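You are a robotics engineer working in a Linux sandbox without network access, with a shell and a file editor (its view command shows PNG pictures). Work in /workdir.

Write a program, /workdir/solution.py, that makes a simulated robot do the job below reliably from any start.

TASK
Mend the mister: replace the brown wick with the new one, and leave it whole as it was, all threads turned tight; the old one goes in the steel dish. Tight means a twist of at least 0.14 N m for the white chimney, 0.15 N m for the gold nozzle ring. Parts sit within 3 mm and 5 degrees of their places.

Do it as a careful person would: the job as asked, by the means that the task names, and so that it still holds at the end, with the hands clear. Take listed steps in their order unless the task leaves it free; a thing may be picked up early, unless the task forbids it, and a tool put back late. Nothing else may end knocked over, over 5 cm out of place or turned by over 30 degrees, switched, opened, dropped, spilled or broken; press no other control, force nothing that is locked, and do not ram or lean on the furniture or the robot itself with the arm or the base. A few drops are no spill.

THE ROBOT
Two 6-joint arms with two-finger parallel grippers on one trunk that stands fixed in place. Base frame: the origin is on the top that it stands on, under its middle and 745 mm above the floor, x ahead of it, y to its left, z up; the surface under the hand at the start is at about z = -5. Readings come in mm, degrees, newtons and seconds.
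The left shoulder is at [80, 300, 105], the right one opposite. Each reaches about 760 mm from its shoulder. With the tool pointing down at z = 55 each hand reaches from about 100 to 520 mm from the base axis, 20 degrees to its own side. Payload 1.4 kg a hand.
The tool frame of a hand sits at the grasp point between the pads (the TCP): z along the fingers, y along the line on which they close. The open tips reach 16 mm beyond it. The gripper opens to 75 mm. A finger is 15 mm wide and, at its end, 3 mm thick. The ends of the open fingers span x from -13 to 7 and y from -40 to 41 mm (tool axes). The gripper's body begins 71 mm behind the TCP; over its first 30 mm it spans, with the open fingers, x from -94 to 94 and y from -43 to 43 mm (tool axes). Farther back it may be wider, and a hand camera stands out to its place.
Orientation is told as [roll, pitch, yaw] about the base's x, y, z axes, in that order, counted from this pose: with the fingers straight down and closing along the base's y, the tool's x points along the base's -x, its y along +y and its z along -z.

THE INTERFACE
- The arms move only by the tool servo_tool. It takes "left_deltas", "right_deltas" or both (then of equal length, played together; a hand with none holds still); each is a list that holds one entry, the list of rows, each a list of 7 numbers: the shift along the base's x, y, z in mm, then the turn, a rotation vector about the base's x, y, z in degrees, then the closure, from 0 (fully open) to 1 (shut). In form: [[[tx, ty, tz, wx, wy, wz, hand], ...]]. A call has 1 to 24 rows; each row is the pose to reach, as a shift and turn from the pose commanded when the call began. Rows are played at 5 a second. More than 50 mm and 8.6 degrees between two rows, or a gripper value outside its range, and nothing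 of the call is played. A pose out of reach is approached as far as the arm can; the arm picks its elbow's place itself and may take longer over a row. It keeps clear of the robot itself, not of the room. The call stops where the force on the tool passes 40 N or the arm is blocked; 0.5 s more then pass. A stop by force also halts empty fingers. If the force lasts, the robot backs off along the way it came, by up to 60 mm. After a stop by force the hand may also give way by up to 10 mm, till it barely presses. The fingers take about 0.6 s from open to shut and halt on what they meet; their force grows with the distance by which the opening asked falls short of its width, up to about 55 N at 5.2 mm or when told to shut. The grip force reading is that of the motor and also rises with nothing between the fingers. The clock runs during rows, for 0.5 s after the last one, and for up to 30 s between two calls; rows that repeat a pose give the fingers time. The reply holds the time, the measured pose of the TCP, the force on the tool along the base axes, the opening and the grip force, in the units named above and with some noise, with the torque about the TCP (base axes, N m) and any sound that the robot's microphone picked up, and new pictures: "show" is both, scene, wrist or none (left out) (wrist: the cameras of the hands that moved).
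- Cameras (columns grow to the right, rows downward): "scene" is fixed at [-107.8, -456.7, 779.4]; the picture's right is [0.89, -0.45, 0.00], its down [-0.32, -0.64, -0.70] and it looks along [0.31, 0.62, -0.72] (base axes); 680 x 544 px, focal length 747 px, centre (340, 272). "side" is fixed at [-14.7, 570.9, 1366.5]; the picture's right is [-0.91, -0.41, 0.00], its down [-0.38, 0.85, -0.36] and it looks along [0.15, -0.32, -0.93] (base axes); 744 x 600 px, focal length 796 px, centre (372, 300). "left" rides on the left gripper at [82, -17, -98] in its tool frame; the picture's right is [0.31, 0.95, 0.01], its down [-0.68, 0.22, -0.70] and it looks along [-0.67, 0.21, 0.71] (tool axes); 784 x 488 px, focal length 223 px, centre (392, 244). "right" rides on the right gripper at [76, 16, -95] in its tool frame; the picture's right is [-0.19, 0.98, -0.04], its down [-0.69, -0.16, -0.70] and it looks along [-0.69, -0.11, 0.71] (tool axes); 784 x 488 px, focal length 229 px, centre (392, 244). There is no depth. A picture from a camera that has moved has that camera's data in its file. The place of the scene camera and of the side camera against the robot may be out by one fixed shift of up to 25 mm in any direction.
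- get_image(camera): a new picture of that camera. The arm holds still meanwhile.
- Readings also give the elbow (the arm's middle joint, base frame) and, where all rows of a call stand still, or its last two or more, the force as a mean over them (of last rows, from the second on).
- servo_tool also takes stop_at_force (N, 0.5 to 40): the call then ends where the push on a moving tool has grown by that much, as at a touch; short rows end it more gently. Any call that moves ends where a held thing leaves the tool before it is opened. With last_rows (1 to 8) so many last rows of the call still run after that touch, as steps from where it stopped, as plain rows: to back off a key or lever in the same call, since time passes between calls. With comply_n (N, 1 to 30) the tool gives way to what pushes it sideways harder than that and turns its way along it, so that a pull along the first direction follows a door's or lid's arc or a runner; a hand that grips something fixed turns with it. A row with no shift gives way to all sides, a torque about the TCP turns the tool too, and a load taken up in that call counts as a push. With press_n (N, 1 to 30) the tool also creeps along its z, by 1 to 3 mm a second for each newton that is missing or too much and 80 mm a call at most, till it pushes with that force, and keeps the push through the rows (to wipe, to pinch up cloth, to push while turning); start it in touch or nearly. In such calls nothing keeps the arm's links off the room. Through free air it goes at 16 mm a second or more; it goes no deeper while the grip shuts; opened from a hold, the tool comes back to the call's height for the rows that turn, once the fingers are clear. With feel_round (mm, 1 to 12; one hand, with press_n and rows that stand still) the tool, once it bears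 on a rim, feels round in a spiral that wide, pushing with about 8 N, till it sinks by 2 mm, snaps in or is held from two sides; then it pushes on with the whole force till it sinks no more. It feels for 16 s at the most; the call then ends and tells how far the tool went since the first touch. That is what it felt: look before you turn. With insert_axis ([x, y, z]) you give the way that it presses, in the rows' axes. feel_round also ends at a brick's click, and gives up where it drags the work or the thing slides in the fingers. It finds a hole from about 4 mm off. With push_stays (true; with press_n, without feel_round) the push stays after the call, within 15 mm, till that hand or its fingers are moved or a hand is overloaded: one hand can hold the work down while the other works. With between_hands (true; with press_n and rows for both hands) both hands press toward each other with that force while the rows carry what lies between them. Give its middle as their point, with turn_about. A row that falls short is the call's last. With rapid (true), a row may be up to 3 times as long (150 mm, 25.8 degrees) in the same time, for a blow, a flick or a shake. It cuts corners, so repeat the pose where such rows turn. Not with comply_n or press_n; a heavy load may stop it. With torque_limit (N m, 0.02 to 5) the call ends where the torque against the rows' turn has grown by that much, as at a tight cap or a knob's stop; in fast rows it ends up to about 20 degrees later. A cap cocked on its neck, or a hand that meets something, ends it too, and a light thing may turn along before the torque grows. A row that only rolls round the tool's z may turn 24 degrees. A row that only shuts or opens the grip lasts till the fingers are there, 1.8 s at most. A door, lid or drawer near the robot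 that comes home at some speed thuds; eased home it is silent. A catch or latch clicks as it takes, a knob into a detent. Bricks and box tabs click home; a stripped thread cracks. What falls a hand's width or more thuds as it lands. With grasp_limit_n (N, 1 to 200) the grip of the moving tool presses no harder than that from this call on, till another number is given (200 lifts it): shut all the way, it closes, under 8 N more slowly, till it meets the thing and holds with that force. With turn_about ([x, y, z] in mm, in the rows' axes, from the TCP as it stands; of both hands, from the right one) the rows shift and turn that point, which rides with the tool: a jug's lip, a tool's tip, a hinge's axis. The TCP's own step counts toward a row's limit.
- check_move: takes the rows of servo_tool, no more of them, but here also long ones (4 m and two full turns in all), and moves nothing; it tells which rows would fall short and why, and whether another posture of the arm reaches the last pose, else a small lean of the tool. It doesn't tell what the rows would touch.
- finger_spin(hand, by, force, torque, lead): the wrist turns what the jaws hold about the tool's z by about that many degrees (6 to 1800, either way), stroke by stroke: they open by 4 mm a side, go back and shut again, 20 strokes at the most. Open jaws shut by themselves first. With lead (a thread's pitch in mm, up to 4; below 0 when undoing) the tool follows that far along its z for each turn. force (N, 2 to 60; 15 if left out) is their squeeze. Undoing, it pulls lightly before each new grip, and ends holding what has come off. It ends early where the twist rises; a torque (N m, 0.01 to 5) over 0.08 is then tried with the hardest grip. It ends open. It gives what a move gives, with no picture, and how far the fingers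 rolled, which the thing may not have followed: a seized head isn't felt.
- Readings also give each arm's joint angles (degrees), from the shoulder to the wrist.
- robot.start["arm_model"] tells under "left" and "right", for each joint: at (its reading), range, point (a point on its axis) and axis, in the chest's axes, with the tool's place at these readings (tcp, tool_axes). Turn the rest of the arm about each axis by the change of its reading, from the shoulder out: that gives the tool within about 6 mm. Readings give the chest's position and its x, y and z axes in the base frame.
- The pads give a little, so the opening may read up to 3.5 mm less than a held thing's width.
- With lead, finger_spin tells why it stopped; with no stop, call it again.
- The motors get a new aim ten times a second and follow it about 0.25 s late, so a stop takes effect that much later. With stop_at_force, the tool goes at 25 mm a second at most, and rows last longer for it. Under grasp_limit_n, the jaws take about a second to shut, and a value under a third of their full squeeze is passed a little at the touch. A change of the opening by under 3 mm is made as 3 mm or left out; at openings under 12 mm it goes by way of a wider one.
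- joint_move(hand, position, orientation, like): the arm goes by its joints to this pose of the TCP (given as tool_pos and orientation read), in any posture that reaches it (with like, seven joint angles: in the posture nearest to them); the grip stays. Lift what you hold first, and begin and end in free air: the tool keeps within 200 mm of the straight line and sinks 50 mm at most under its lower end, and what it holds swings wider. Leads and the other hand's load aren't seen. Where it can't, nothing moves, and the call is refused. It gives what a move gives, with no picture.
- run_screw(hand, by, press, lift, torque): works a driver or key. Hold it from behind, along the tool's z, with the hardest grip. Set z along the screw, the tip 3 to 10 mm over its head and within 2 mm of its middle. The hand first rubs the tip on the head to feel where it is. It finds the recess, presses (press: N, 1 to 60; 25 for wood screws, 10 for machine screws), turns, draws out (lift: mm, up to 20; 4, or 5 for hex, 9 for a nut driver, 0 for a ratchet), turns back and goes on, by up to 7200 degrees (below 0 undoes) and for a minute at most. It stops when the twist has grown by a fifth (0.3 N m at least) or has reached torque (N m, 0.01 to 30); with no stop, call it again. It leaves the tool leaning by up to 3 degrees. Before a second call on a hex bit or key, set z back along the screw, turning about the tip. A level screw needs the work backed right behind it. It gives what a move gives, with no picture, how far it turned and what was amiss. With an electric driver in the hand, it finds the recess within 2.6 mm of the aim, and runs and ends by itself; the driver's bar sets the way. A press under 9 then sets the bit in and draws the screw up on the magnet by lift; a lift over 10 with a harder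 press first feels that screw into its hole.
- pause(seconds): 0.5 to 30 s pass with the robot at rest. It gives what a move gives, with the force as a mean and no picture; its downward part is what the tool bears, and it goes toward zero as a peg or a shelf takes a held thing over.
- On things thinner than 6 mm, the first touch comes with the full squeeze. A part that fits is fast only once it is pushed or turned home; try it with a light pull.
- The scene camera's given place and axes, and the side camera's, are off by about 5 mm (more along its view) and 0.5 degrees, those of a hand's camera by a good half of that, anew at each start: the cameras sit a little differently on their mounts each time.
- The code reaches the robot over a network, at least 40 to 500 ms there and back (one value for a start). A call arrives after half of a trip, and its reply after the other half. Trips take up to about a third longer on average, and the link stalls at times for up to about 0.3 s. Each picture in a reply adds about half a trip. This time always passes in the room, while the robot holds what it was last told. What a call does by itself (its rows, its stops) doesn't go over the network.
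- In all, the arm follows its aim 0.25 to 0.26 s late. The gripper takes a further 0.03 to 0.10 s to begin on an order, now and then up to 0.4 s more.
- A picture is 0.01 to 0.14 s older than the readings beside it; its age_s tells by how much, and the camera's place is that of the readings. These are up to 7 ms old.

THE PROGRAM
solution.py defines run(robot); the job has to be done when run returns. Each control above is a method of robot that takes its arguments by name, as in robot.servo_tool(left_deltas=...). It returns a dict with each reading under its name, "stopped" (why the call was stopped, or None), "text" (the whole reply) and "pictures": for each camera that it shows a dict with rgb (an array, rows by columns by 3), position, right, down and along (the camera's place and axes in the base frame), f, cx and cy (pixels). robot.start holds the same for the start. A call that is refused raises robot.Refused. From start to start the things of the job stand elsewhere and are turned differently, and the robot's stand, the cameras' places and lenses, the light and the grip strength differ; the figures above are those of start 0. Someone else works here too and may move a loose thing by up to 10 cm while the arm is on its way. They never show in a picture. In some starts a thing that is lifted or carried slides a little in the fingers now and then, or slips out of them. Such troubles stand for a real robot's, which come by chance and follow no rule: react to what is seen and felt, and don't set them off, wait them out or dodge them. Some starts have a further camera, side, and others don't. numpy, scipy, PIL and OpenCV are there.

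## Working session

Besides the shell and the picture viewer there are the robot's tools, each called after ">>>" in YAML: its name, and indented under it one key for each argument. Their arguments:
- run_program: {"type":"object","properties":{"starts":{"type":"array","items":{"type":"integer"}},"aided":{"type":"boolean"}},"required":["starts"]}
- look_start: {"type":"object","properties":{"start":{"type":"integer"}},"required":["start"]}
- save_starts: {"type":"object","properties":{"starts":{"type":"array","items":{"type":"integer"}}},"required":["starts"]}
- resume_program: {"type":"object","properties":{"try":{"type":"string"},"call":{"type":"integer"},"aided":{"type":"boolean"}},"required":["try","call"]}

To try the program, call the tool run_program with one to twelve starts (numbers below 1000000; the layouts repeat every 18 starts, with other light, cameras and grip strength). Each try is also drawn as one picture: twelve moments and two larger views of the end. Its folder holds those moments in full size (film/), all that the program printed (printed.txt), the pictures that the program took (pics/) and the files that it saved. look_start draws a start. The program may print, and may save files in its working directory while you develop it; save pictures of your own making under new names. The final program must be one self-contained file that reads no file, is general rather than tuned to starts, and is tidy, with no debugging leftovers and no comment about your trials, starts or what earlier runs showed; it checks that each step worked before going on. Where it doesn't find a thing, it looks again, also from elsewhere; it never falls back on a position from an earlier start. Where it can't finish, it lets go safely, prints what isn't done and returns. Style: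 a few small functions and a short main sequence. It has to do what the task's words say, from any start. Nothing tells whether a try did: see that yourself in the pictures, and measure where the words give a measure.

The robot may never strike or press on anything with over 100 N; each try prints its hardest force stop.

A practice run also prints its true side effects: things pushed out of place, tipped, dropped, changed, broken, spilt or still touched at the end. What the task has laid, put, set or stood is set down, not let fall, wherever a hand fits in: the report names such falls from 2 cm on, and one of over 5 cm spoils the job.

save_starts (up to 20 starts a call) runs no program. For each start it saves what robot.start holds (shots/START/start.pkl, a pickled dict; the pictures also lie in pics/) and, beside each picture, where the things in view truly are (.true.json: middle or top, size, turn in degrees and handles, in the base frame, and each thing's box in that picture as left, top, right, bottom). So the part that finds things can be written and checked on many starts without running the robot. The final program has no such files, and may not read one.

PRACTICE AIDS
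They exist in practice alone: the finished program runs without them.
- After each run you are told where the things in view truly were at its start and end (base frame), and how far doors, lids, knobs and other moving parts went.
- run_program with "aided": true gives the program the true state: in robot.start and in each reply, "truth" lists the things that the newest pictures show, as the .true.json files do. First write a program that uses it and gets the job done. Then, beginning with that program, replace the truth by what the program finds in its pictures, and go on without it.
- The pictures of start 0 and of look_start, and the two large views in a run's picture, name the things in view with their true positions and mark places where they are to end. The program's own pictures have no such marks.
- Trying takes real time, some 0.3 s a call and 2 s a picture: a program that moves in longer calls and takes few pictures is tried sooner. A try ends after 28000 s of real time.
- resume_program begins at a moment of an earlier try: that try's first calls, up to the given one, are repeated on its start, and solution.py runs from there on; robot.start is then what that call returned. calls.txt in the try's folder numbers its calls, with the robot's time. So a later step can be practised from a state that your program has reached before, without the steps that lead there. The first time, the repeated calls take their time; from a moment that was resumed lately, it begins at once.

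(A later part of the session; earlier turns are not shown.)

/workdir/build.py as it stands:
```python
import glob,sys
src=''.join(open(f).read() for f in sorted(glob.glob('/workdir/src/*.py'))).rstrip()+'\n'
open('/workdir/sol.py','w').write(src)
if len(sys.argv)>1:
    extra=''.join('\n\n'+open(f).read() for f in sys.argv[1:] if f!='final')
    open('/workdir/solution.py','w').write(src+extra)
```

```bash
cd /workdir && cat src/f_find.py
```

```text
# ---------------------------------------------------------------- finding things on the table

# The leaflet's larger drawings: place on its face (across, up), radius, darkness, warmth.
DRAWINGS = np.array([[-149, 195, 42, 1, -1], [-50, 175, 30, 0.35, -0.3], [51, 177, 30, 0.35, -0.3],
                     [152, 172, 26, 0.35, -0.3], [-157, 32, 24, 0.35, -0.3], [-154, 80, 26, 0.8, 1.5],
                     [-55, 52, 22, 0.3, 0.5], [47, 84, 38, 0.8, 1.5], [47, 32, 30, 1, -1], [149, 68, 45, 0.8, 1.5]])


def leaflet_scores(view, places, yaw):
    """How well the print shows in a picture with the leaflet at each place."""
    spots = grid(np.linspace(-190, 190, 13), np.linspace(18, 265, 9))
    ink = np.clip((DRAWINGS[:, 2] - cdist(spots, DRAWINGS[:, :2])) / 24 + 0.5, 0, 1) @ DRAWINGS[:, 3:]
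    turn = rot(UP * yaw)
    face = np.c_[spots[:, 0], 0.45 * spots[:, 1] - 96, 0.89 * spots[:, 1]] @ turn.T
    facing = unit(view.eye - places - face.mean(0)) @ turn @ [0, -0.89, 0.45] > 0.15
    colour, seen = view.read(view.colours, view.project(places[facing, None] + face))
    weight = seen[..., None] / np.maximum(seen.sum(1), 1)[:, None, None]
    a, b = (x - (x * weight).sum(1, keepdims=True) for x in (colour, ink))
    ab, aa, bb = ((x * y * weight).sum((1, 2)) for x, y in ((a, b), (a, a), (b, b)))
    scores = np.zeros(len(places))
    scores[facing] = ab / np.sqrt((aa + 0.02) * (bb + 0.05)) * np.sqrt(seen.mean(1))
    return scores


def find_leaflet(views, table, near=None):
    """The leaflet's foot centre and yaw, with a score from 0 up."""
    def best(places, yaws):
        places = np.c_[places, np.full(len(places), table)]
        scores = np.array([np.linalg.norm([np.maximum(leaflet_scores(v, places, yaw), 0) ** 1.5 for v in views], axis=0)
                           for yaw in yaws])
        i, j = np.unravel_index(scores.argmax(), scores.shape)
        return scores[i, j] ** (2 / 3), places[j], yaws[i]

    place, yaw = near or best(grid(np.arange(-500, 800, 24), np.arange(-700, 700, 24)), np.arange(0, 360, 10))[1:]
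    return best(place[:2] + grid(*[np.arange(-48, 49, 6)] * 2), yaw + np.arange(-12, 13, 3))


def warm_spots(view, z, radius):
    """Places on level z that are warmer in colour than their surroundings, the clearest first."""
    top = view.overhead(z)
    warmth, seen = top.tone[..., 0] - top.tone[..., 2], np.float32(top.hidden == 0)
    far = np.linalg.norm(grid(*[np.arange(-40, 41) * CELL] * 2), axis=1).reshape(81, 81) / radius
    means = []
    for zone in (far < 0.8, (far > 1.5) & (far < 2)):
        total, share = (cv2.filter2D(x, -1, np.float32(zone / zone.sum())) for x in (warmth * seen, seen))
        means.append((total / np.maximum(share, 0.01), share))
    score = (means[0][0] - means[1][0]) * np.minimum(1.5 * means[0][1], 1) * (means[1][1] > 0.2)
    v, u = np.nonzero((score == cv2.dilate(score, np.ones((25, 25)))) & (score > 0.12))
    return sorted(zip(score[v, u], top.ground(np.c_[u, v], z)), key=lambda spot: -spot[0])


def odd_spots(view, z):
    """Places on level z whose colour stands out from the table's, the clearest first."""
    top = view.overhead(z)
    plain = cv2.medianBlur(np.uint8(np.clip(90 * (top.tone - 3), 0, 255)), 51) / 90 + 3
    odd = top.tone - plain
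    odd = np.abs(odd.mean(2)) + np.maximum(odd.mean(2), 0) + 2 * np.abs(odd[..., 0] - odd[..., 2])
    score = cv2.GaussianBlur(np.minimum(odd, 0.8) * (top.hidden == 0), (0, 0), 3)
    v, u = np.nonzero((score == cv2.dilate(score, np.ones((21, 21)))) & (score > 0.08))
    return list(zip(score[v, u], top.ground(np.c_[u, v], z)))


def find_dish(view, table, sizes=grid((138, 150, 162), (102, 117))):
    """The rounded rectangle that fits best on the level of the dish's rim: (score, dish)."""
    top = view.overhead(table + DISH_RIM - 2)
    field = np.float32(top.edge_map(1.2) * (top.hidden == 0)[..., None])
    cells = grid(*[np.arange(-36, 37) * CELL] * 2, [0])[:, [1, 0, 2]] * [1, -1, 1]
    found = []
    for size, yaw in product(sizes, range(0, 180, 9)):
        gap = Dish(0 * UP, yaw, size).beyond(cells).reshape(73, 73) / CELL
        gy, gx = np.gradient(gap)
        rim = np.exp(-gap ** 2)
        kernel = np.dstack([gx * gx - gy * gy, 2 * gx * gy]) * rim[..., None]
        score = sum(cv2.filter2D(field[..., i], -1, np.float32(kernel[..., i] / rim.sum())) for i in (0, 1))
        _, peak, _, where = cv2.minMaxLoc(score)
        agree = (cv2.getRectSubPix(field[..., 0], (73, 73), where) * kernel[..., 0]
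                 + cv2.getRectSubPix(field[..., 1], (73, 73), where) * kernel[..., 1])
        side = ((bearing(cells @ rot(UP * yaw) / [*size, 1]) + 405) // 90 % 4).astype(int)
        weakest = (np.bincount(side, agree.ravel()) / np.bincount(side, rim.ravel())).min()
        found.append((0.6 * peak + 0.4 * weakest, Dish(top.ground(where, table + DISH_RIM - 2), yaw, size)))
    return max(found, key=lambda f: f[0])


def in_front(view, hand, name):
    """The bodies that may hide a thing."""
    things = hand.room.things
    return [body for key, body in things.items() if key != name and STAND not in body.shapes
            and rod_distance(body.middle, view.eye, things[name].middle) < 130] + ([hand.load] if hand.held else [])


def fit_thing(view, hand, name, radius=0, unsure_top=False):
    """Update the place of a thing from a picture, if it shows there; returns how far it moved."""
    thing = hand.room.things[name]
    guess, others = thing, in_front(view, hand, name)
    if unsure_top:
        guess, others = thing.rest, others + [thing.part.shifted(2 * UP)]
    standing = abs(thing.axis[2]) > 0.5
    share, body = locate(view, guess, (5, 5, 2), 1.0 if standing else 4.0, others, radius=radius)
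    if share > FOUND:
        height = thing.shapes[-1].foot
        hand.room.things[name] = thing.placed(height, body.at(height), thing.axis if standing else unit(body.axis * [1, 1, 0]))
        return length(body.at(height) - thing.at(height))


# ---------------------------------------------------------------- exploring the table

def hide_robot(view, hand, own=True):
    """Mark the robot as hidden in a picture, which is that hand's own or a fixed camera's."""
    for each in (hand, hand.other):
        view.hide_balls(each.balls(each.q[None])[0, :8 if own and each is hand else None])
        view.hide(each.arm.base + grid([-45, 45], [-108, 108], [0, 15]))
        view.hide_balls([[*(each.arm.base + 55 * UP), 50]])
    view.hide_balls([[0, 0, 15, 62], *np.c_[np.linspace(*FIXTURES[1][:2], 20), np.full(20, 29)]])
    return view


def hide_known(view, room, skip=()):
    if room.leaflet:
        view.hide(room.leaflet[0] + LEAFLET @ room.leaflet[1].T, 8)
    for name, body in room.things.items():
        if name not in skip:
            view.hide(np.vstack([body.at(z) + (r + 4) * body.scale * heading(np.arange(0, 360, 30)) @ swing(UP, body.axis).T
                                 for shape in body.shapes for r, z in shape.drums.T]))
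    return view


def look_round(hand, views, targets=None, distance=360):
    """Yields the pictures at hand, then, one by one, new ones of the targets or of the table all round."""
    yield list(views)
    used, ways = [], np.sign(-hand.arm.base[1]) * np.array([0, 70, -70, 140, -140, 35, -35, 180, 105, -105])
    for target in hand.arm.base / 2 + [120, 0, 0] + 330 * heading(ways) if targets is None else targets:
        views.append(hide_robot(hand.look_at(target, 120, distance, used), hand))
        yield views[-1:]


def search(name, hand, batches, propose, confirm):
    """Try the places that the pictures suggest for a thing, taking more pictures till one is confirmed."""
    spots, tried = [], []
    for batch in batches:
        for view in batch:
            hide_known(view, hand.room)
            spots += propose(view)
        for _ in range(2):
            spots = [spot for spot in spots if all(length(spot[1] - place) > 50 for place in tried)]
            if spots:
                scores, places = (np.array(x) for x in zip(*spots))
                tried.append(places[((cdist(places, places) < 60) @ scores ** 3 + scores ** 3).argmax()])
                if confirm(tried[-1]):
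                    return
    raise Failed(f"the {name} was not found")


def mister_spots(view):
    fits = [locate(view, Body(STACK, spot * [1, 1, 0] - 5 * UP, UP, scale), (10, 10, 8), 0.7, radius=20)
            for _, spot in warm_spots(view, 75, 52)[:3] for scale in (1.03, 1.11)]
    return [(share, body.origin) for share, body in fits if share > 0.5]


def fit_offsets(hand, looks, known, doubt):
    """Joint offsets, and the mister's place and scale, that agree best with looks at it from several postures."""
    motors = np.array([motor for motor, _ in looks])
    rays = np.array([(body.middle - hand.camera) / body.scale for _, body in looks])
    axes = np.array([body.axis for _, body in looks])

    def misfit(x):
        p, turn = hand.arm.chain(motors + x[:6])[:2]
        middles = p + np.einsum("nij,nj->ni", turn, hand.camera + x[9] * rays)
        leans = np.degrees(np.einsum("nij,nj->ni", turn, axes)[:, :2])
        middle = replace(known, origin=x[6:9], scale=x[9]).middle
        return np.r_[(middles - middle).ravel(), 1.3 * leans.ravel(), x[:6] / 2.5,
                     (x[6:] - [*known.origin, known.scale]) / doubt]

    x = least_squares(misfit, np.r_[hand.offset, known.origin, known.scale], loss="soft_l1", f_scale=2).x
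    return x[:6], replace(known, origin=x[6:9], scale=x[9]), np.abs(misfit(x)[:3 * len(looks)]).max()


def calibrate(hand, doubt):
    """Learn a hand's joint offsets from looks at the mister. Returns the pictures, or None if it is not there."""
    things, looks, views, used = hand.room.things, [], [], []
    known = things["mister"]
    for attempt in range(12):
        view = hand.look_at(things["mister"].middle, 70, 180 if looks else 280, used, ["mister"])
        slack = 12 if len(looks) < 2 else 5
        for radius in (20, 130):
            share, body = locate(view, things["mister"], (slack,) * 3, slack / 3, radius=radius)
            if share > FOUND:
                break
        else:
            if attempt > 1 and not looks:
                return None
            continue
        views.append(hide_robot(view, hand))
        looks.append((hand.motors, hand.in_tool(body)))
        offset, mister, misfit = fit_offsets(hand, looks, known, doubt)
        if misfit > 8 or length(mister.origin - known.origin) > 70:
            looks, known = looks[-1:], replace(known, origin=np.r_[body.origin[:2], known.origin[2]])
            offset, mister, misfit = fit_offsets(hand, looks, known, doubt)
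        hand.correct(offset)
        things["mister"], hand.room.floor = mister, min(hand.room.floor, 100)
        if len(looks) == 6:
            return views


def place_leaflet(room, views, near=None):
    score, foot, yaw = find_leaflet(views, room.table, near)
    if score > 0.52:
        room.leaflet = foot, rot(UP * yaw)
    return score > 0.52


def meet_mister(hand, views, place):
    room = hand.room
    room.things["mister"] = Body(STACK, np.r_[place[:2], room.table], UP, 1.07)
    room.air.add(place, 170)
    looks = calibrate(hand, (25, 25, 4, 0.06))
    if not looks:
        del room.things["mister"]
        return False
    room.table = room.things["mister"].origin[2]
    room.cover(room.things["mister"].origin, 100, 170)
    foot, axes = room.leaflet
    looks.append(hide_robot(hand.look_at(foot + axes @ [0, -30, 130], 170, 380, []), hand))
    for view in looks:
        hand.place_camera(view)
    place_leaflet(room, looks, (foot, bearing(axes[:, 0])))
    room.cover(room.leaflet[0] + LEAFLET @ room.leaflet[1].T, -10, 0)
    views += looks
    return True


def plate_spots(view, room):
    return [spot for spot in warm_spots(view, room.table + 10, 42) if spot[0] > 0.17]


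def meet_stand(hand, place):
    """The stand is confirmed by its wooden plate and by the wick on it, seen in one place from two sides."""
    room, things, used, seen = hand.room, hand.room.things, [], []
    stand = Body((STAND, WICK), place, UP, things["mister"].scale)
    things["stand"] = stand.placed(STAND.foot, np.r_[place[:2], room.table])
    for attempt in range(6):
        view = hide_robot(hand.look_at(things["stand"].at(45), 50, 190, used, ["stand"]), hand)
        plates = [spot for _, spot in plate_spots(hide_known(view, room, ["stand"]), room) if length(spot - place) < 150]
        if attempt and not plates and not seen:
            break
        for plate in plates[:1]:
            things["stand"] = stand.placed(STAND.foot, np.r_[plate[:2], room.table])
            if fit_thing(view, hand, "stand", 30) is not None:
                if any(length(things["stand"].origin - old) < 9 for old in seen):
                    room.cover(plate, 60, 110)
                    return True
                seen.append(things["stand"].origin)
    del things["stand"]
    return False


def meet_dish(hand, place, view=None):
    room = hand.room
    view = hide_robot(view or hand.look_at(place, 80, 260, []), hand)
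    hide_known(view, room)
    if hand.held:
        view.hide_balls(hand.load.balls())
    score, dish = find_dish(view, room.table, [room.dish.size]) if room.dish else find_dish(view, room.table)
    if score > (0.4 if room.dish else 0.5) and length(dish.centre - place) < 160:
        room.dish = dish
        room.cover(dish.centre, 90, 120)
        return True
    return False


def explore(robot, hands):
    """Find the leaflet, the mister, the stand and the dish; returns the hand nearest to the mister."""
    room, pictures = hands[0].room, robot.start["pictures"]
    views = [hide_robot(View(picture), hands[0], False) for name, picture in pictures.items() if name not in ("left", "right")]
    place = max(sum(map(mister_spots, views), [(0, hands[0].p)]), key=lambda spot: spot[0])[1]
    views += [hide_robot(hand.view(pictures[hand.side]), hand) for hand in hands]
    hand = min(hands, key=lambda hand: length(hand.arm.base - place))
    hand.rise()
    if not any(place_leaflet(room, views) for _ in look_round(hand, views)):
        raise Failed("the leaflet, which the arms have to keep clear of, was not found")
    room.floor = 165
    search("mister", hand, look_round(hand, views), mister_spots, lambda place: meet_mister(hand, views, place))
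    search("stand", hand, look_round(hand, views), lambda view: plate_spots(view, room),
           lambda place: meet_stand(hand, place))
    search("dish", hand, look_round(hand, views),
           lambda view: [(score, dish.centre) for score, dish in [find_dish(view, room.table)] if score > 0.25],
           lambda place: meet_dish(hand, place))
    room.floor = room.table
    return hand


# ---------------------------------------------------------------- finding things again

def resting_poses(shape, place, scale):
    """The ways in which a loose part can rest at a place."""
    body, middle = Body((shape,), place, UP, scale), (shape.foot + shape.top) / 2
    poses = [body.placed(shape.foot, place)]
    if shape is HEAD:
        poses.append(body.placed(shape.top, place, -UP))
    if shape is not COVER:
        poses += [body.placed(middle, place + shape.radius * scale * UP, way)
                  for way in heading(np.arange(0, 360 if shape in (HEAD, CHIMNEY, RING) else 180, 15))]
    return poses


def fit_loose(view, hand, shape, place, radius):
    """The resting pose of a part near a place that fits a picture best: (share of the outline found, part)."""
    things = hand.room.things
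    others = [body for body in things.values() if STAND not in body.shapes and length(body.middle - place) < 200]
    starts = [start for pose in resting_poses(shape, place, things["mister"].scale) for start in sweep(view, pose, radius, others)[:1]]
    fits = [locate(view, start, (4, 4, 3), 2 if start.axis[2] else 5, others) for start in starts]
    return max([fit for fit in fits if view.off_colour(fit[1]) < 1] + [(0, None)], key=lambda fit: fit[0])


def meet_part(hand, shape, place):
    """A loose part is confirmed by its outline, seen in one place from two sides."""
    used, seen = [], []
    for _ in range(4):
        view = hide_robot(hand.look_at(place + 10 * UP, 45, 130 + shape.radius, used), hand)
        share, part = fit_loose(hide_known(view, hand.room, hand.room.things), hand, shape, place, 10 if seen else 45)
        if share > 0.62:
            if any(length(part.middle - old.middle) < 8 and abs(part.axis @ old.axis) > 0.9 for old in seen):
                hand.room.things[shape.name] = settled(hand, part)
                return True
            place = np.r_[part.middle[:2], place[2]]
            seen.append(part)
        elif not seen:
            break
    return False


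def settled(hand, part):
    """The part set exactly upright or level. Where its ends look alike, the one nearer to the arm is its top."""
    shape = part.shapes[0]
    axis = UP * np.sign(part.axis[2]) if abs(part.axis[2]) > 0.5 else unit(part.axis * [1, 1, 0])
    if shape not in (HEAD, CHIMNEY) and not axis[2]:
        axis *= np.sign(axis @ (hand.arm.base - part.middle))
    return part.placed((shape.foot + shape.top) / 2, part.middle, axis)


def find_loose(hand, shape, place):
    """Search for a part round a place: on the table, and on what stands there."""
    room, things, place = hand.room, hand.room.things, np.r_[place[:2], hand.room.table]
    ledges = [things["mister"].at(CHIMNEY.foot), things["stand"].at(WICK.foot), np.r_[room.dish.centre[:2], room.table + DISH_FLOOR]]
    targets = place + np.vstack([0 * UP, 0 * UP, 170 * heading(np.arange(0, 720, 144))])

    def propose(view):
        spots = [(score, spot - 8 * UP) for score, spot in odd_spots(view, room.table + 8)
                 if room.top.depth(spot) > -80 and room.dish.beyond(spot) > 5]
        return [(score * np.exp(-length(spot - place) / 200), spot) for score, spot in spots + [(0.15, ledge) for ledge in ledges]]

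    room.floor = room.table + shape.top - shape.foot + 10
    try:
        search(shape.name, hand, look_round(hand, [], targets, 270), propose, lambda spot: meet_part(hand, shape, spot))
    finally:
        room.floor = room.table


def find_again(hand, name):
    """Find a thing that may have been moved, looking from several sides if need be."""
    things, used = hand.room.things, []
    thing = things[name]
    if name == "stand":
        if meet_stand(hand, thing.origin):
            return
        things[name] = thing.rest
    else:
        for distance in (200, 260, 300, 260, 330)[:5 if name == "mister" else 2]:
            view = hand.look_at(thing.middle, 60, distance, used, [name])
            if any(fit_thing(view, hand, name, radius) is not None for radius in (20, 130)):
                return
        if name == "mister":
            raise Failed("the mister is not to be seen")
        del things[name]
    find_loose(hand, thing.shapes[-1], thing.middle)
```

```bash
cd /workdir && cat exp/dbg.py exp/drop.py dv.py replay.py ed.py t4.py; ls; ls runs 2>/dev/null | tail -30
```

```text
import pickle, time, traceback, os, zlib
np.set_printoptions(precision=1, suppress=True, linewidth=200)
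LOG = []; TRUE = {}; OUT = []; STATE = {}
def say(*a): OUT.append('%4d %5.0f ' % (len(LOG) - 1, STATE.get('clock', 0)) + ' '.join(str(x) for x in a))
class Logged:
    def __init__(s, r): s.r = r; s.start = r.start; s.Refused = r.Refused; s.keep('start', {}, r.start)
    def keep(s, n, k, r):
        LOG.append((n, k, {a: b for a, b in r.items() if a != 'arm_model' or n == 'start'}))
        STATE['clock'] = r.get('clock', STATE.get('clock', 0))
        for t in r.get('truth', []) or []: TRUE[t['name']] = dict(t, i=len(LOG) - 1)
        odd = [l for l in r.get('text', '').split('\n') if l.strip() and not l.startswith(('left_', 'right_', 'chest', 'clock', 'left joints', 'right joints'))]
        if r.get('stopped') or any(w in ' '.join(odd) for w in ('sound', 'heard', 'thud', 'crack', 'click', 'short')): say('      !', r.get('stopped'), '|', ' '.join(odd)[:230] if not r.get('stopped') or 'sound' in ' '.join(odd) else '')
    def __getattr__(s, n):
        def f(**k):
            r = getattr(s.r, n)(**k); s.keep(n, k, r); return r
        return f
NAMES = {'mister': 'mister tank', 'stand': 'new wick', 'old wick': 'brown wick', 'mist head': 'black mist head', 'chimney': 'white chimney', 'cover': 'wooden cover', 'nozzle ring': 'gold nozzle ring'}
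def tr(name):
    t = TRUE.get(NAMES.get(name, name))
    return '' if not t else 'T%s t%s y%s%s' % (np.array(t['centre']), t.get('tilt'), t['yaw'], '' if t['i'] == len(LOG) - 1 else ' old')
def wrap(name, after=None, before=None, owner=None):
    g = globals(); f = getattr(owner, name) if owner else g[name]
    def w(*a, **k):
        if before: say(name, before(*a, **k))
        r = f(*a, **k)
        if after: say('  ', name, after(r, *a, **k))
        return r
    setattr(owner, name, w) if owner else g.__setitem__(name, w)
FITS = []
_locate = locate
def locate(view, guess, *a, **k):
    r = _locate(view, guess, *a, **k); STATE['share'] = r[0]; STATE.setdefault('shares', []).append(round(float(r[0]), 2))
    FITS.append((view.i, view.eye, view.axes, view.hidden.copy() if not FITS or FITS[-1][0] != view.i else None, guess, a, k, r)); return r
_vi = View.__init__
def vi(s, p): _vi(s, p); s.i = len(LOG) - 1
View.__init__ = vi
def ft(h): return 'F%s Tz%.2f w%.1f' % (h.read('ft_force'), h.read('ft_torque')[2], h.width)
def mid(b, name): return replace(b, shapes=b.shapes[:1] if name == 'mister' else b.shapes[-1:]).middle
def tip(h): return h.p + h.turn @ TIP
wrap('fit_thing', lambda r, v, h, n, radius=0, **k: '%s r%d %.2f moved %s at %s %s' % (n, radius, STATE['share'], r if r is None else round(r, 1), mid(h.room.things[n], n), tr(n)))
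wrap('fit_held', lambda r, h, v: '%s %s tool %s ax %s world %s %s' % (h.held.shapes[0].name, STATE['shares'][-2:], h.held.middle, np.degrees(h.held.axis[:2]), h.load.middle, tr(h.held.shapes[0].name)))
wrap('fit_offsets', lambda r, h, looks, *a: '%d %.2f off %s at %s s %.3f misfit %.1f %s s %.3f' % (len(looks), STATE['share'], r[0], mid(r[1], 'mister'), r[1].scale, r[2], tr('mister'), TRUE.get('mister tank', {'size': [0]})['size'][0] / 105))
wrap('find_leaflet', lambda r, *a: '%.2f %s %d %s' % (r[0], r[1], r[2], tr('mister leaflet')))
_fd = find_dish
def find_dish(*a): r = _fd(*a); STATE['dish'] = r; return r
wrap('meet_dish', lambda r, h, p, v=None: '%s at %s: %.2f %s %s %s %s' % (r, p, STATE['dish'][0], STATE['dish'][1].centre, STATE['dish'][1].yaw, np.array(STATE['dish'][1].size), tr('steel dish')))
wrap('meet_stand', None, lambda h, p: p)
wrap('meet_mister', None, lambda h, v, p: p)
def freeze(x):
    if isinstance(x, Shape): return ('@S', x.name)
    if isinstance(x, (Body, Dish, Area, Room, Arm, Hand)): return ('@O', type(x).__name__, {k: freeze(v) for k, v in vars(x).items() if k not in ('robot', 'other', 'reply') and not (k == 'room')})
    if isinstance(x, (list, tuple)): return type(x)(freeze(y) for y in x)
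    if isinstance(x, dict): return {a: freeze(b) for a, b in x.items()}
    return x
def thaw(x):
    if isinstance(x, tuple) and x and isinstance(x[0], str) and x[0] == '@S': return {s.name: s for s in STACK + (STAND,)}[x[1]]
    if isinstance(x, tuple) and x and isinstance(x[0], str) and x[0] == '@O':
        o = object.__new__(globals()[x[1]]); o.__dict__.update(thaw(x[2])); return o
    if isinstance(x, (list, tuple)): return type(x)(thaw(y) for y in x)
    if isinstance(x, dict): return {a: thaw(b) for a, b in x.items()}
    return x
SNAPS = {}
def snap(step):
    def f(h, s=None):
        SNAPS[len(LOG) - 1] = (step, s and s.name, freeze([h.room, h, h.other]), LOG[-1][2] if 'clock' in LOG[-1][2] and 'left_width' in LOG[-1][2] else h.reply)
        return (s.name if s else '') + ' =========='
    return f
for n in ('take_off', 'discard_wick', 'put_back'): wrap(n, None, snap(n))
wrap('sits', lambda r, v, t, *sl: '%s %s %s off %s lean %.1f' % (t.shapes[-1].name, r, STATE['shares'][-2:], FITS[-1][7][1].middle - FITS[-1][4].middle, angle(FITS[-1][7][1].axis, UP)))
wrap('pull_off', lambda r, h, n: '%s %s' % (r, '%.2f dz %.1f' % (STATE['share'], FITS[-1][7][1].origin[2] - FITS[-1][4].origin[2] + 4) if n == 'mister' and GRIPS[h.held.shapes[0]].press else ''))
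wrap('find_dropped', None, lambda h: 'SLIP %s at %s' % (h.held.shapes[0].name, h.load.middle))
wrap('fit_loose', lambda r, v, h, s, p, rad: 'at %s r%d %.2f %s | %s' % (p, rad, r[0], '%s ax%s col %.1f' % (r[1].middle, r[1].axis, v.off_colour(r[1])) if r[1] else '', tr(s.name)))
wrap('find_again', None, lambda h, n: n)
wrap('call_in', None, lambda h: h.side)
wrap('lay_handy', None, lambda h: '')
wrap('wick_in_dish', lambda r, h: '%s %s %s' % (r, [(round(float(a), 2), round(float(h.room.dish.beyond(b)))) for a, b in STATE['warm'] if h.room.dish.beyond(b) < 10], tr('brown wick')))
_ws = warm_spots
def warm_spots(*a): STATE['warm'] = _ws(*a); return STATE['warm']
wrap('give_up', None, lambda h: 'FAILED ' + traceback.format_exc()[-700:])
wrap('reach_for', lambda r, h, n, *a: 'q %s tilt %.0f gap %.0f' % (h.q.round(), angle(r.axis, -UP), h.clearance(h.q[None], [n], True)[0]))
wrap('clasp', lambda r, h, n, held: '%s %s miss %s' % (r, ft(h), h.in_tool(h.room.things[n]).at(GRIPS[held.shapes[0]].tips) - TIP))
wrap('spin', lambda r, h, by, *a, **k: '%d %s %s tip %s' % (by, k.get('press_n', ''), ft(h), tip(h)) if k else '')
_lower = lower
def lower(h, p, turn, *b):
    steps = []; play = h.play
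    def pl(*a, **k):
        r = play(*a, **k); steps.append('%.1f(%.1f)%+.0f' % (h.p[2] - p[2], length((h.p - p)[:2]), h.read('ft_force')[2])); return r
    h.play = pl
    try: return _lower(h, p, turn, *b)
    finally: del h.play; say('   lower', ' '.join(steps))
_run = run
def run(robot):
    t0 = time.process_time()
    try: _run(Logged(robot)); say('END')
    except Exception: say('EXC', traceback.format_exc()[-900:])
    finally:
        open('dbg.txt', 'w').write('\n'.join(l for l in OUT if not l.endswith('spin ')) + '\n')
        for i, (n, k, r) in enumerate(LOG):
            for c in r.get('pictures', {}).values(): c['png'] = cv2.imencode('.png', np.asarray(c.pop('rgb'), np.uint8))[1]
        def plain(x):
            if isinstance(x, Body): return ('B', [s.name for s in x.shapes], x.origin, x.axis, x.scale)
            if isinstance(x, (list, tuple)): return [plain(y) for y in x]
            if isinstance(x, dict): return {a: plain(b) for a, b in x.items()}
            if isinstance(x, np.ndarray) and x.dtype == np.uint8: return cv2.imencode('.png', x)[1]
            return x
        pickle.dump((LOG, plain(FITS)), open('log.pkl', 'wb')); pickle.dump({k: v[:3] for k, v in SNAPS.items()}, open('snaps.pkl', 'wb'))
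        print([l.split('SLIP')[1][:12] for l in OUT if 'SLIP' in l], OUT[-1][-200:], 'cpu %.0f' % (time.process_time() - t0), 'pics', sum(n == 'get_image' for n, _, _ in LOG))
# forced slips: each part is let fall once, at a random moment of one of its carries
import random as _random
_play = Hand.play
DROPS = {}
def play(h, path, **k):
    if 'rng' not in DROPS:
        DROPS['rng'] = R = _random.Random(int(abs(h.camera).sum() * 1000) + SEED)
        DROPS['at'] = {s.name: R.choice([0, 1]) * (s not in (WICK, OLD_WICK)) for s in PARTS}
    name = h.held and h.held.shapes[0].name
    if name in DROPS['at'] and DROPS.get('travel') and len(path) > 3:
        DROPS['at'][name] -= 1
        if DROPS['at'][name] < 0:
            del DROPS['at'][name]; n = DROPS['rng'].randrange(1, min(len(path), 22)); servo = h.robot.servo_tool
            def slack(**k):
                for row in k[h.side + '_deltas'][0][n:]: row[6] = float(1 - (h.width + 7) / 75)
                return servo(**k)
            h.robot.servo_tool = slack
            try: _play(h, path[:n + 1])
            finally: del h.robot.servo_tool
            say('FORCED', name, n, len(path)); raise Slipped()
    return _play(h, path, **k)
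Hand.play = play
_travel = Hand.travel
def travel(h, goals):
    DROPS['travel'] = True
    try: return _travel(h, goals)
    finally: DROPS['travel'] = False
Hand.travel = travel
SEED = 0
PARTS = (RING, COVER, CHIMNEY, HEAD, WICK, OLD_WICK)
"""Load a debug run: LOG, FITS; helpers to rebuild views and draw fits."""
from viz import *
from sol import *
import sys
SH={s.name:s for s in STACK+(STAND,)}
def unplain(x):
    if isinstance(x,(list,tuple)) and len(x)==5 and isinstance(x[0],str) and x[0]=='B': return Body(tuple(SH[n] for n in x[1]),*x[2:])
    if isinstance(x,(list,tuple)): return [unplain(y) for y in x]
    if isinstance(x,dict): return {a:unplain(b) for a,b in x.items()}
    return x
class Run:
    def __init__(s,run):
        import glob
        s.dir=run if '/' in run else glob.glob(f'/workdir/runs/{run}*')[0];s.LOG,F=pickle.load(open(s.dir+'/log.pkl','rb'));s.FITS=unplain(F)
    def pic(s,i,cam=None):
        P=s.LOG[i][2]['pictures'];c=dict(P[cam] if cam else list(P.values())[0]);c['rgb']=cv2.imdecode(c['png'],1);return c
    def view(s,i):
        F=[f for f in s.FITS if f[0]==i];v=View(s.pic(i))
        if F: v.eye,v.axes=F[0][1],F[0][2];v.hidden=cv2.imdecode(F[0][3],0)
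        return v
    def truth(s,i): return {t['name']:t for t in s.LOG[i][2].get('truth',[])}
    def drawn(s,i,size=150,gain=1.5,last=2):
        c=s.pic(i);F=[f for f in s.FITS if f[0]==i]
        if not F: return Image.fromarray(c['rgb']).resize((2*size,int(2*size*.62)))
        v=s.view(i);B={tuple(x.name for x in f[7][1].shapes):f[7][1] for f in F};B=list(B.values())
        uv=np.vstack([v.project(v.outline(b,[o for o in B if o is not b],5)[0]) for b in B]);uv=uv[v.read(v.hidden,uv)[1]]
        if len(uv)<3: return Image.fromarray(c['rgb']).resize((2*size,int(2*size*.62)))
        c0=(uv.min(0)+uv.max(0))/2;R=max(np.ptp(uv,axis=0).max()/2+8,45);return crop(c,(*(c0-R),*(c0+R)),size/R,[uv],gain)
if __name__=='__main__':
    r=Run(sys.argv[1]);full='f' in sys.argv[2:];I=[int(a) for a in sys.argv[2:] if a!='f']
    montage([Image.fromarray(np.clip(r.pic(i)['rgb']*1.4,0,255).astype(np.uint8)) if full else r.drawn(i) for i in I],'m1.png',min(len(I),2 if full else 5),0.75 if full and len(I)>1 else 1,I)
"""Replay a debug run's replies through sol.py up to call N (or the first differing call); returns the frames there."""
import sys,pickle,glob,inspect
import sol
from sol import *
np.set_printoptions(precision=1,suppress=True,linewidth=200)
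class Halt(BaseException): pass
class Replay:
    Refused=KeyError
    def __init__(s,run,stop):
        s.LOG=pickle.load(open(glob.glob(f'/workdir/runs/{run}')[0]+'/log.pkl','rb'))[0];s.i=0;s.stop=stop;s.start=s.get(0)
    def get(s,i):
        r=dict(s.LOG[i][2]);r['pictures']={k:dict(c,rgb=cv2.imdecode(c['png'],1)) for k,c in r.get('pictures',{}).items()};return r
    def __getattr__(s,n):
        def f(**k):
            s.i+=1;a=s.LOG[s.i] if s.i<len(s.LOG) else (None,{});d=[x for x in k if 'deltas' in x]
            same=a[0]==n and all(x in a[1] and np.shape(k[x])==np.shape(a[1][x]) and np.abs(np.array(k[x])-a[1][x]).max()<0.5 for x in d)
            if s.i>s.stop or not same:
                print('halt at',s.i,'same',same);s.call=k;s.frames={f.function:dict(f.frame.f_locals) for f in inspect.stack()};raise Halt()
            return s.get(s.i)
        return f
def replay(run,stop=1e9):
    r=Replay(run,stop);sol.RANDOM.bit_generator.state=np.random.default_rng(0).bit_generator.state
    try: sol.run(r)
    except Halt: pass
    return r
def sub(f,a,b,n=1):
    import glob
    f=glob.glob(f'/workdir/src/{f}*')[0] if len(f)==1 else f
    s=open(f).read(); assert s.count(a)>=1,(f,a); open(f,'w').write(s.replace(a,b,n))
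def between(f,a,b,new):
    import glob
    f=glob.glob(f'/workdir/src/{f}*')[0] if len(f)==1 else f
    s=open(f).read(); i=s.index(a); j=s.index(b,i+1) if b else len(s); open(f,'w').write(s[:i]+new+s[j:])
from dv import *
np.set_printoptions(precision=1,suppress=True,linewidth=200)
r=Run(sys.argv[1])
for i in range(int(sys.argv[2]),int(sys.argv[3])+1):
    n,k,a=r.LOG[i]
    if n!='servo_tool': print(i,n);continue
    s='left' if 'left_deltas' in k else 'right';rows=np.array(k[s+'_deltas'][0])
    print(i,len(rows),rows[-1],{x:y for x,y in k.items() if 'deltas' not in x},np.array(a[s+'_tool_pos']),np.array(a[s+'_orientation']),np.delete(a[s+'_joint angles'],2),'F',np.array(a[s+'_ft_force']),a[s+'_ft_torque'][2],a[s+'_width'],(a['stopped'] or '')[:60])
build.py
dev_balls.py
dev_bundle.py
dev_cal.py
dev_edges.py
dev_err.py
dev_find.py
dev_find2.py
dev_fingers.py
dev_lag.py
dev_lag2.py
dev_leaf.py
dev_list.py
dev_mask.py
dev_plan.py
dev_prof.py
dev_scale.py
dev_zoom.py
dv.py
ed.py
exp
fr.py
jumps.py
kin.py
lay.py
layouts.txt
m1.png
m2.png
m3.png
montage.py
o0.txt
o1.txt
o2.txt
pics
pr.py
replay.py
rows.pkl
runs
shots
sol.py
solution.py
src
start0
t1.py
t2.py
t3.py
t4.py
t5.py
t6.py
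t7.py
t8.py
viz.py
004_start0
005_start0
006_start0
007_start0
008_start0
009_start0
010_start0
011_start1
011_start14
011_start8
012_start0
012_start6
013_start0
014_start0
015_start0
015_start1
015_start4
016_start0
016_start11
016_start17
016_start3
016_start4
016_start8
017_start0
018_start12
018_start14
018_start2
018_start5
018_start6
018_start8
```

```bash
cd /workdir && python3 build.py exp/dbg.py && python3 -c "import solution" && df -h /workdir | tail -1 && du -sh runs
```

```text
/dev/vda        252G  2.6G   79G   4% /
1.1G	runs
```

>>> run_program:
  starts: [19,20,23,25,26,27,28,29]
  aided: true

```text
start 19: the program ran to its end; ended at 996 s after 615 calls; force stops 0; side effects: none; picture: runs/019_start19/film.png
truly, at the start (base frame, mm): mister tank middle [295.0, 314.0, 31.0], turned -177.0 degrees; new wick middle [-22.0, 198.0, 44.0], turned 163.0 degrees; wooden cover middle [295.0, 314.0, 89.0], turned -177.0 degrees; white chimney middle [295.0, 314.0, 97.0], turned -177.0 degrees; gold nozzle ring middle [295.0, 314.0, 138.0], turned -177.0 degrees; mist dish top [574.0, 295.0, 0.0], turned -151.0 degrees; mister leaflet middle [351.0, -59.0, 129.0], turned -151.0 degrees; steel dish middle [574.0, 295.0, 7.0], turned -151.0 degrees
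truly, at the end (base frame, mm): mister tank middle [293.0, 313.0, 31.0], turned -179.0 degrees; new wick middle [293.0, 313.0, 47.0], turned -99.0 degrees; wooden cover middle [292.0, 313.0, 89.0], turned 178.0 degrees; white chimney middle [293.0, 312.0, 97.0], turned 171.0 degrees; gold nozzle ring middle [293.0, 312.0, 138.0], turned -67.0 degrees; brown wick middle [572.0, 307.0, 5.0], turned -31.0 degrees; mist dish top [574.0, 295.0, 0.0], turned -151.0 degrees; mister leaflet middle [351.0, -59.0, 129.0], turned -151.0 degrees; steel dish middle [574.0, 295.0, 7.0], turned -151.0 degrees
[]  615   996 END cpu 83 pics 77

start 20: the program ran to its end; ended at 1104 s after 632 calls; force stops 0; side effects: none; picture: runs/019_start20/film.png
truly, at the start (base frame, mm): mister tank middle [339.0, 163.0, 28.0], turned -130.0 degrees; new wick middle [207.0, 206.0, 39.0], turned -117.0 degrees; wooden cover middle [339.0, 163.0, 80.0], turned -130.0 degrees; white chimney middle [339.0, 163.0, 88.0], turned -130.0 degrees; gold nozzle ring middle [339.0, 163.0, 125.0], turned -130.0 degrees; mist dish top [746.0, 62.0, 0.0], turned 162.0 degrees; mister leaflet middle [459.0, -159.0, 129.0], turned 175.0 degrees; wick stand middle [180.0, 214.0, 12.0], turned -143.0 degrees; steel dish middle [746.0, 62.0, 7.0], turned 162.0 degrees
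truly, at the end (base frame, mm): mister tank middle [336.0, 160.0, 28.0], turned -137.0 degrees; new wick middle [336.0, 159.0, 42.0], turned 177.0 degrees; wooden cover middle [336.0, 159.0, 80.0], turned -143.0 degrees; white chimney middle [336.0, 160.0, 88.0], turned -101.0 degrees; gold nozzle ring middle [336.0, 160.0, 125.0], turned -32.0 degrees; brown wick middle [745.0, 70.0, 5.0], turned -150.0 degrees; mist dish top [747.0, 61.0, 0.0], turned 162.0 degrees; mister leaflet middle [459.0, -159.0, 129.0], turned 175.0 degrees; wick stand middle [180.0, 214.0, 12.0], turned -143.0 degrees
[]  632  1104 END cpu 88 pics 79

start 23: the program ran to its end; ended at 1059 s after 621 calls; force stops 0; side effects: none; picture: runs/019_start23/film.png
truly, at the start (base frame, mm): mister tank middle [375.0, 241.0, 31.0], turned 149.0 degrees; new wick middle [162.0, 167.0, 43.0], turned -164.0 degrees; wooden cover middle [375.0, 241.0, 84.0], turned 149.0 degrees; white chimney middle [375.0, 241.0, 91.0], turned 149.0 degrees; gold nozzle ring middle [375.0, 241.0, 129.0], turned 149.0 degrees; mist dish top [735.0, 180.0, 4.0], turned 171.0 degrees; mister leaflet middle [454.0, -116.0, 133.0], turned 174.0 degrees; wick stand middle [150.0, 150.0, 16.0], turned -160.0 degrees; steel dish middle [735.0, 180.0, 11.0], turned 171.0 degrees
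truly, at the end (base frame, mm): mister tank middle [372.0, 235.0, 31.0], turned 141.0 degrees; new wick middle [371.0, 236.0, 46.0], turned -177.0 degrees; wooden cover middle [371.0, 236.0, 84.0], turned 138.0 degrees; white chimney middle [372.0, 235.0, 91.0], turned 72.0 degrees; gold nozzle ring middle [372.0, 235.0, 129.0], turned -38.0 degrees; brown wick middle [728.0, 168.0, 9.0], turned -68.0 degrees; mist dish top [735.0, 180.0, 4.0], turned 171.0 degrees; mister leaflet middle [454.0, -116.0, 133.0], turned 174.0 degrees; wick stand middle [150.0, 150.0, 16.0], turned -160.0 degrees
[]  621  1058 END cpu 85 pics 81

start 25: the program ran to its end; ended at 976 s after 620 calls; force stops 0; side effects: none; picture: runs/019_start25/film.png
truly, at the start (base frame, mm): mister tank middle [349.0, 330.0, 31.0], turned 177.0 degrees; new wick middle [137.0, 166.0, 43.0], turned -106.0 degrees; wooden cover middle [349.0, 330.0, 85.0], turned 177.0 degrees; white chimney middle [349.0, 330.0, 92.0], turned 177.0 degrees; gold nozzle ring middle [349.0, 330.0, 130.0], turned 177.0 degrees; mist dish top [647.0, 317.0, 3.0], turned -179.0 degrees; mister leaflet middle [479.0, -58.0, 132.0], turned -155.0 degrees; steel dish middle [647.0, 317.0, 10.0], turned -179.0 degrees; wick stand middle [132.0, 148.0, 15.0], turned -135.0 degrees
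truly, at the end (base frame, mm): mister tank middle [349.0, 327.0, 31.0], turned 173.0 degrees; new wick middle [348.0, 327.0, 46.0], turned -70.0 degrees; wooden cover middle [348.0, 326.0, 85.0], turned 165.0 degrees; white chimney middle [349.0, 327.0, 92.0], turned 178.0 degrees; gold nozzle ring middle [349.0, 327.0, 130.0], turned 142.0 degrees; brown wick middle [660.0, 314.0, 8.0], turned -43.0 degrees; mist dish top [647.0, 317.0, 3.0], turned -179.0 degrees; mister leaflet middle [479.0, -58.0, 132.0], turned -155.0 degrees; steel dish middle [647.0, 317.0, 10.0], turned -179.0 degrees; wick stand middle [132.0, 147.0, 15.0], turned -135.0 degrees
[]  620   976 END cpu 88 pics 76

start 26: the program ran to its end; ended at 818 s after 421 calls; force stops 0; side effects: none; picture: runs/019_start26/film.png
truly, at the start (base frame, mm): mister tank middle [112.0, 81.0, 28.0], turned -130.0 degrees; new wick middle [-39.0, -88.0, 39.0], turned 15.0 degrees; wooden cover middle [112.0, 81.0, 81.0], turned -130.0 degrees; white chimney middle [112.0, 81.0, 88.0], turned -130.0 degrees; gold nozzle ring middle [112.0, 81.0, 126.0], turned -130.0 degrees; mist dish top [211.0, 494.0, 0.0], turned -133.0 degrees; steel dish middle [211.0, 494.0, 7.0], turned -133.0 degrees; mister leaflet middle [314.0, 3.0, 129.0], turned -117.0 degrees; wick stand middle [-43.0, -111.0, 12.0], turned -106.0 degrees
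truly, at the end (base frame, mm): mister tank middle [106.0, 92.0, 28.0], turned -109.0 degrees; new wick middle [-9.0, -58.0, 6.0], turned -59.0 degrees; black mist head middle [357.0, 283.0, 8.0], turned -33.0 degrees; wooden cover middle [218.0, 238.0, 35.0], turned 8.0 degrees; white chimney middle [120.0, -21.0, 37.0], turned 133.0 degrees; gold nozzle ring middle [328.0, 346.0, 3.0], turned -133.0 degrees; brown wick middle [204.0, 485.0, 5.0], turned 97.0 degrees; mist dish top [211.0, 494.0, 0.0], turned -133.0 degrees; wick stand middle [-43.0, -111.0, 12.0], turned -106.0 degrees; mister leaflet middle [314.0, 3.0, 129.0], turned -117.0 degrees; steel dish middle [211.0, 494.0, 7.0], turned -133.0 degrees
[] IPS[shape].tips) + 14)
                                                           ~~~~~^^^^^^^
KeyError: Shape(name='stand', profile=((85, 3), (85, 11.3), (45, 11.3), (45, 34)), rims=(), tint=(0, 0))
 cpu 106 pics 87

start 27: the program ran to its end; ended at 930 s after 565 calls; force stops 0; side effects: none; picture: runs/019_start27/film.png
truly, at the start (base frame, mm): mister tank middle [186.0, 173.0, 27.0], turned -41.0 degrees; new wick middle [103.0, -129.0, 40.0], turned -66.0 degrees; wooden cover middle [186.0, 173.0, 85.0], turned -41.0 degrees; white chimney middle [186.0, 173.0, 93.0], turned -41.0 degrees; gold nozzle ring middle [186.0, 173.0, 134.0], turned -41.0 degrees; mist dish top [214.0, 432.0, -3.0], turned -144.0 degrees; mister leaflet middle [485.0, 108.0, 125.0], turned -116.0 degrees; steel dish middle [214.0, 432.0, 4.0], turned -144.0 degrees; wick stand middle [121.0, -152.0, 10.0], turned -100.0 degrees
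truly, at the end (base frame, mm): mister tank middle [184.0, 173.0, 27.0], turned -40.0 degrees; new wick middle [184.0, 173.0, 43.0], turned 56.0 degrees; wooden cover middle [183.0, 173.0, 85.0], turned -100.0 degrees; white chimney middle [184.0, 173.0, 93.0], turned -108.0 degrees; gold nozzle ring middle [184.0, 173.0, 134.0], turned -110.0 degrees; brown wick middle [220.0, 432.0, 2.0], turned 88.0 degrees; mist dish top [215.0, 432.0, -3.0], turned -144.0 degrees; mister leaflet middle [485.0, 108.0, 125.0], turned -116.0 degrees; wick stand middle [121.0, -152.0, 10.0], turned -100.0 degrees; steel dish middle [215.0, 432.0, 4.0], turned -144.0 degrees
[]  565   930 END cpu 87 pics 77

start 28: the program ran to its end; ended at 1017 s after 612 calls; force stops 0; side effects: none; picture: runs/019_start28/film.png
truly, at the start (base frame, mm): mister tank middle [167.0, 155.0, 32.0], turned -57.0 degrees; new wick middle [116.0, -103.0, 45.0], turned 119.0 degrees; wooden cover middle [167.0, 155.0, 89.0], turned -57.0 degrees; white chimney middle [167.0, 155.0, 97.0], turned -57.0 degrees; gold nozzle ring middle [167.0, 155.0, 137.0], turned -57.0 degrees; mist dish top [27.0, 507.0, 3.0], turned -69.0 degrees; steel dish middle [27.0, 507.0, 10.0], turned -69.0 degrees; mister leaflet middle [400.0, 233.0, 131.0], turned -66.0 degrees; wick stand middle [124.0, -121.0, 16.0], turned -84.0 degrees
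truly, at the end (base frame, mm): mister tank middle [166.0, 155.0, 32.0], turned -59.0 degrees; wooden cover middle [166.0, 156.0, 89.0], turned -55.0 degrees; white chimney middle [166.0, 155.0, 97.0], turned -73.0 degrees; gold nozzle ring middle [166.0, 155.0, 137.0], turned -50.0 degrees; brown wick middle [50.0, 519.0, 8.0], turned -149.0 degrees; mist dish top [27.0, 507.0, 3.0], turned -69.0 degrees; wick stand middle [126.0, -124.0, 16.0], turned -84.0 degrees; mister leaflet middle [400.0, 233.0, 131.0], turned -66.0 degrees; steel dish middle [27.0, 507.0, 10.0], turned -69.0 degrees
[]  612  1017 END cpu 98 pics 80

start 29: the program ran to its end; ended at 1162 s after 726 calls; force stops 0; side effects: none; picture: runs/019_start29/film.png
truly, at the start (base frame, mm): mister tank middle [193.0, 202.0, 27.0], turned -145.0 degrees; new wick middle [26.0, 136.0, 39.0], turned -176.0 degrees; wooden cover middle [193.0, 202.0, 81.0], turned -145.0 degrees; white chimney middle [193.0, 202.0, 88.0], turned -145.0 degrees; gold nozzle ring middle [193.0, 202.0, 126.0], turned -145.0 degrees; mist dish top [628.0, 164.0, -1.0], turned -169.0 degrees; mister leaflet middle [376.0, -90.0, 128.0], turned -176.0 degrees; steel dish middle [628.0, 164.0, 6.0], turned -169.0 degrees; wick stand middle [11.0, 118.0, 12.0], turned -160.0 degrees
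truly, at the end (base frame, mm): mister tank middle [196.0, 207.0, 27.0], turned -141.0 degrees; new wick middle [197.0, 207.0, 42.0], turned 28.0 degrees; wooden cover middle [197.0, 208.0, 81.0], turned -140.0 degrees; white chimney middle [196.0, 207.0, 88.0], turned 64.0 degrees; gold nozzle ring middle [196.0, 207.0, 126.0], turned 25.0 degrees; brown wick middle [627.0, 146.0, 4.0], turned -85.0 degrees; mist dish top [630.0, 164.0, -1.0], turned -169.0 degrees; mister leaflet middle [376.0, -90.0, 128.0], turned -176.0 degrees; steel dish middle [630.0, 164.0, 6.0], turned -169.0 degrees
[]  726  1162 END cpu 89 pics 90
```

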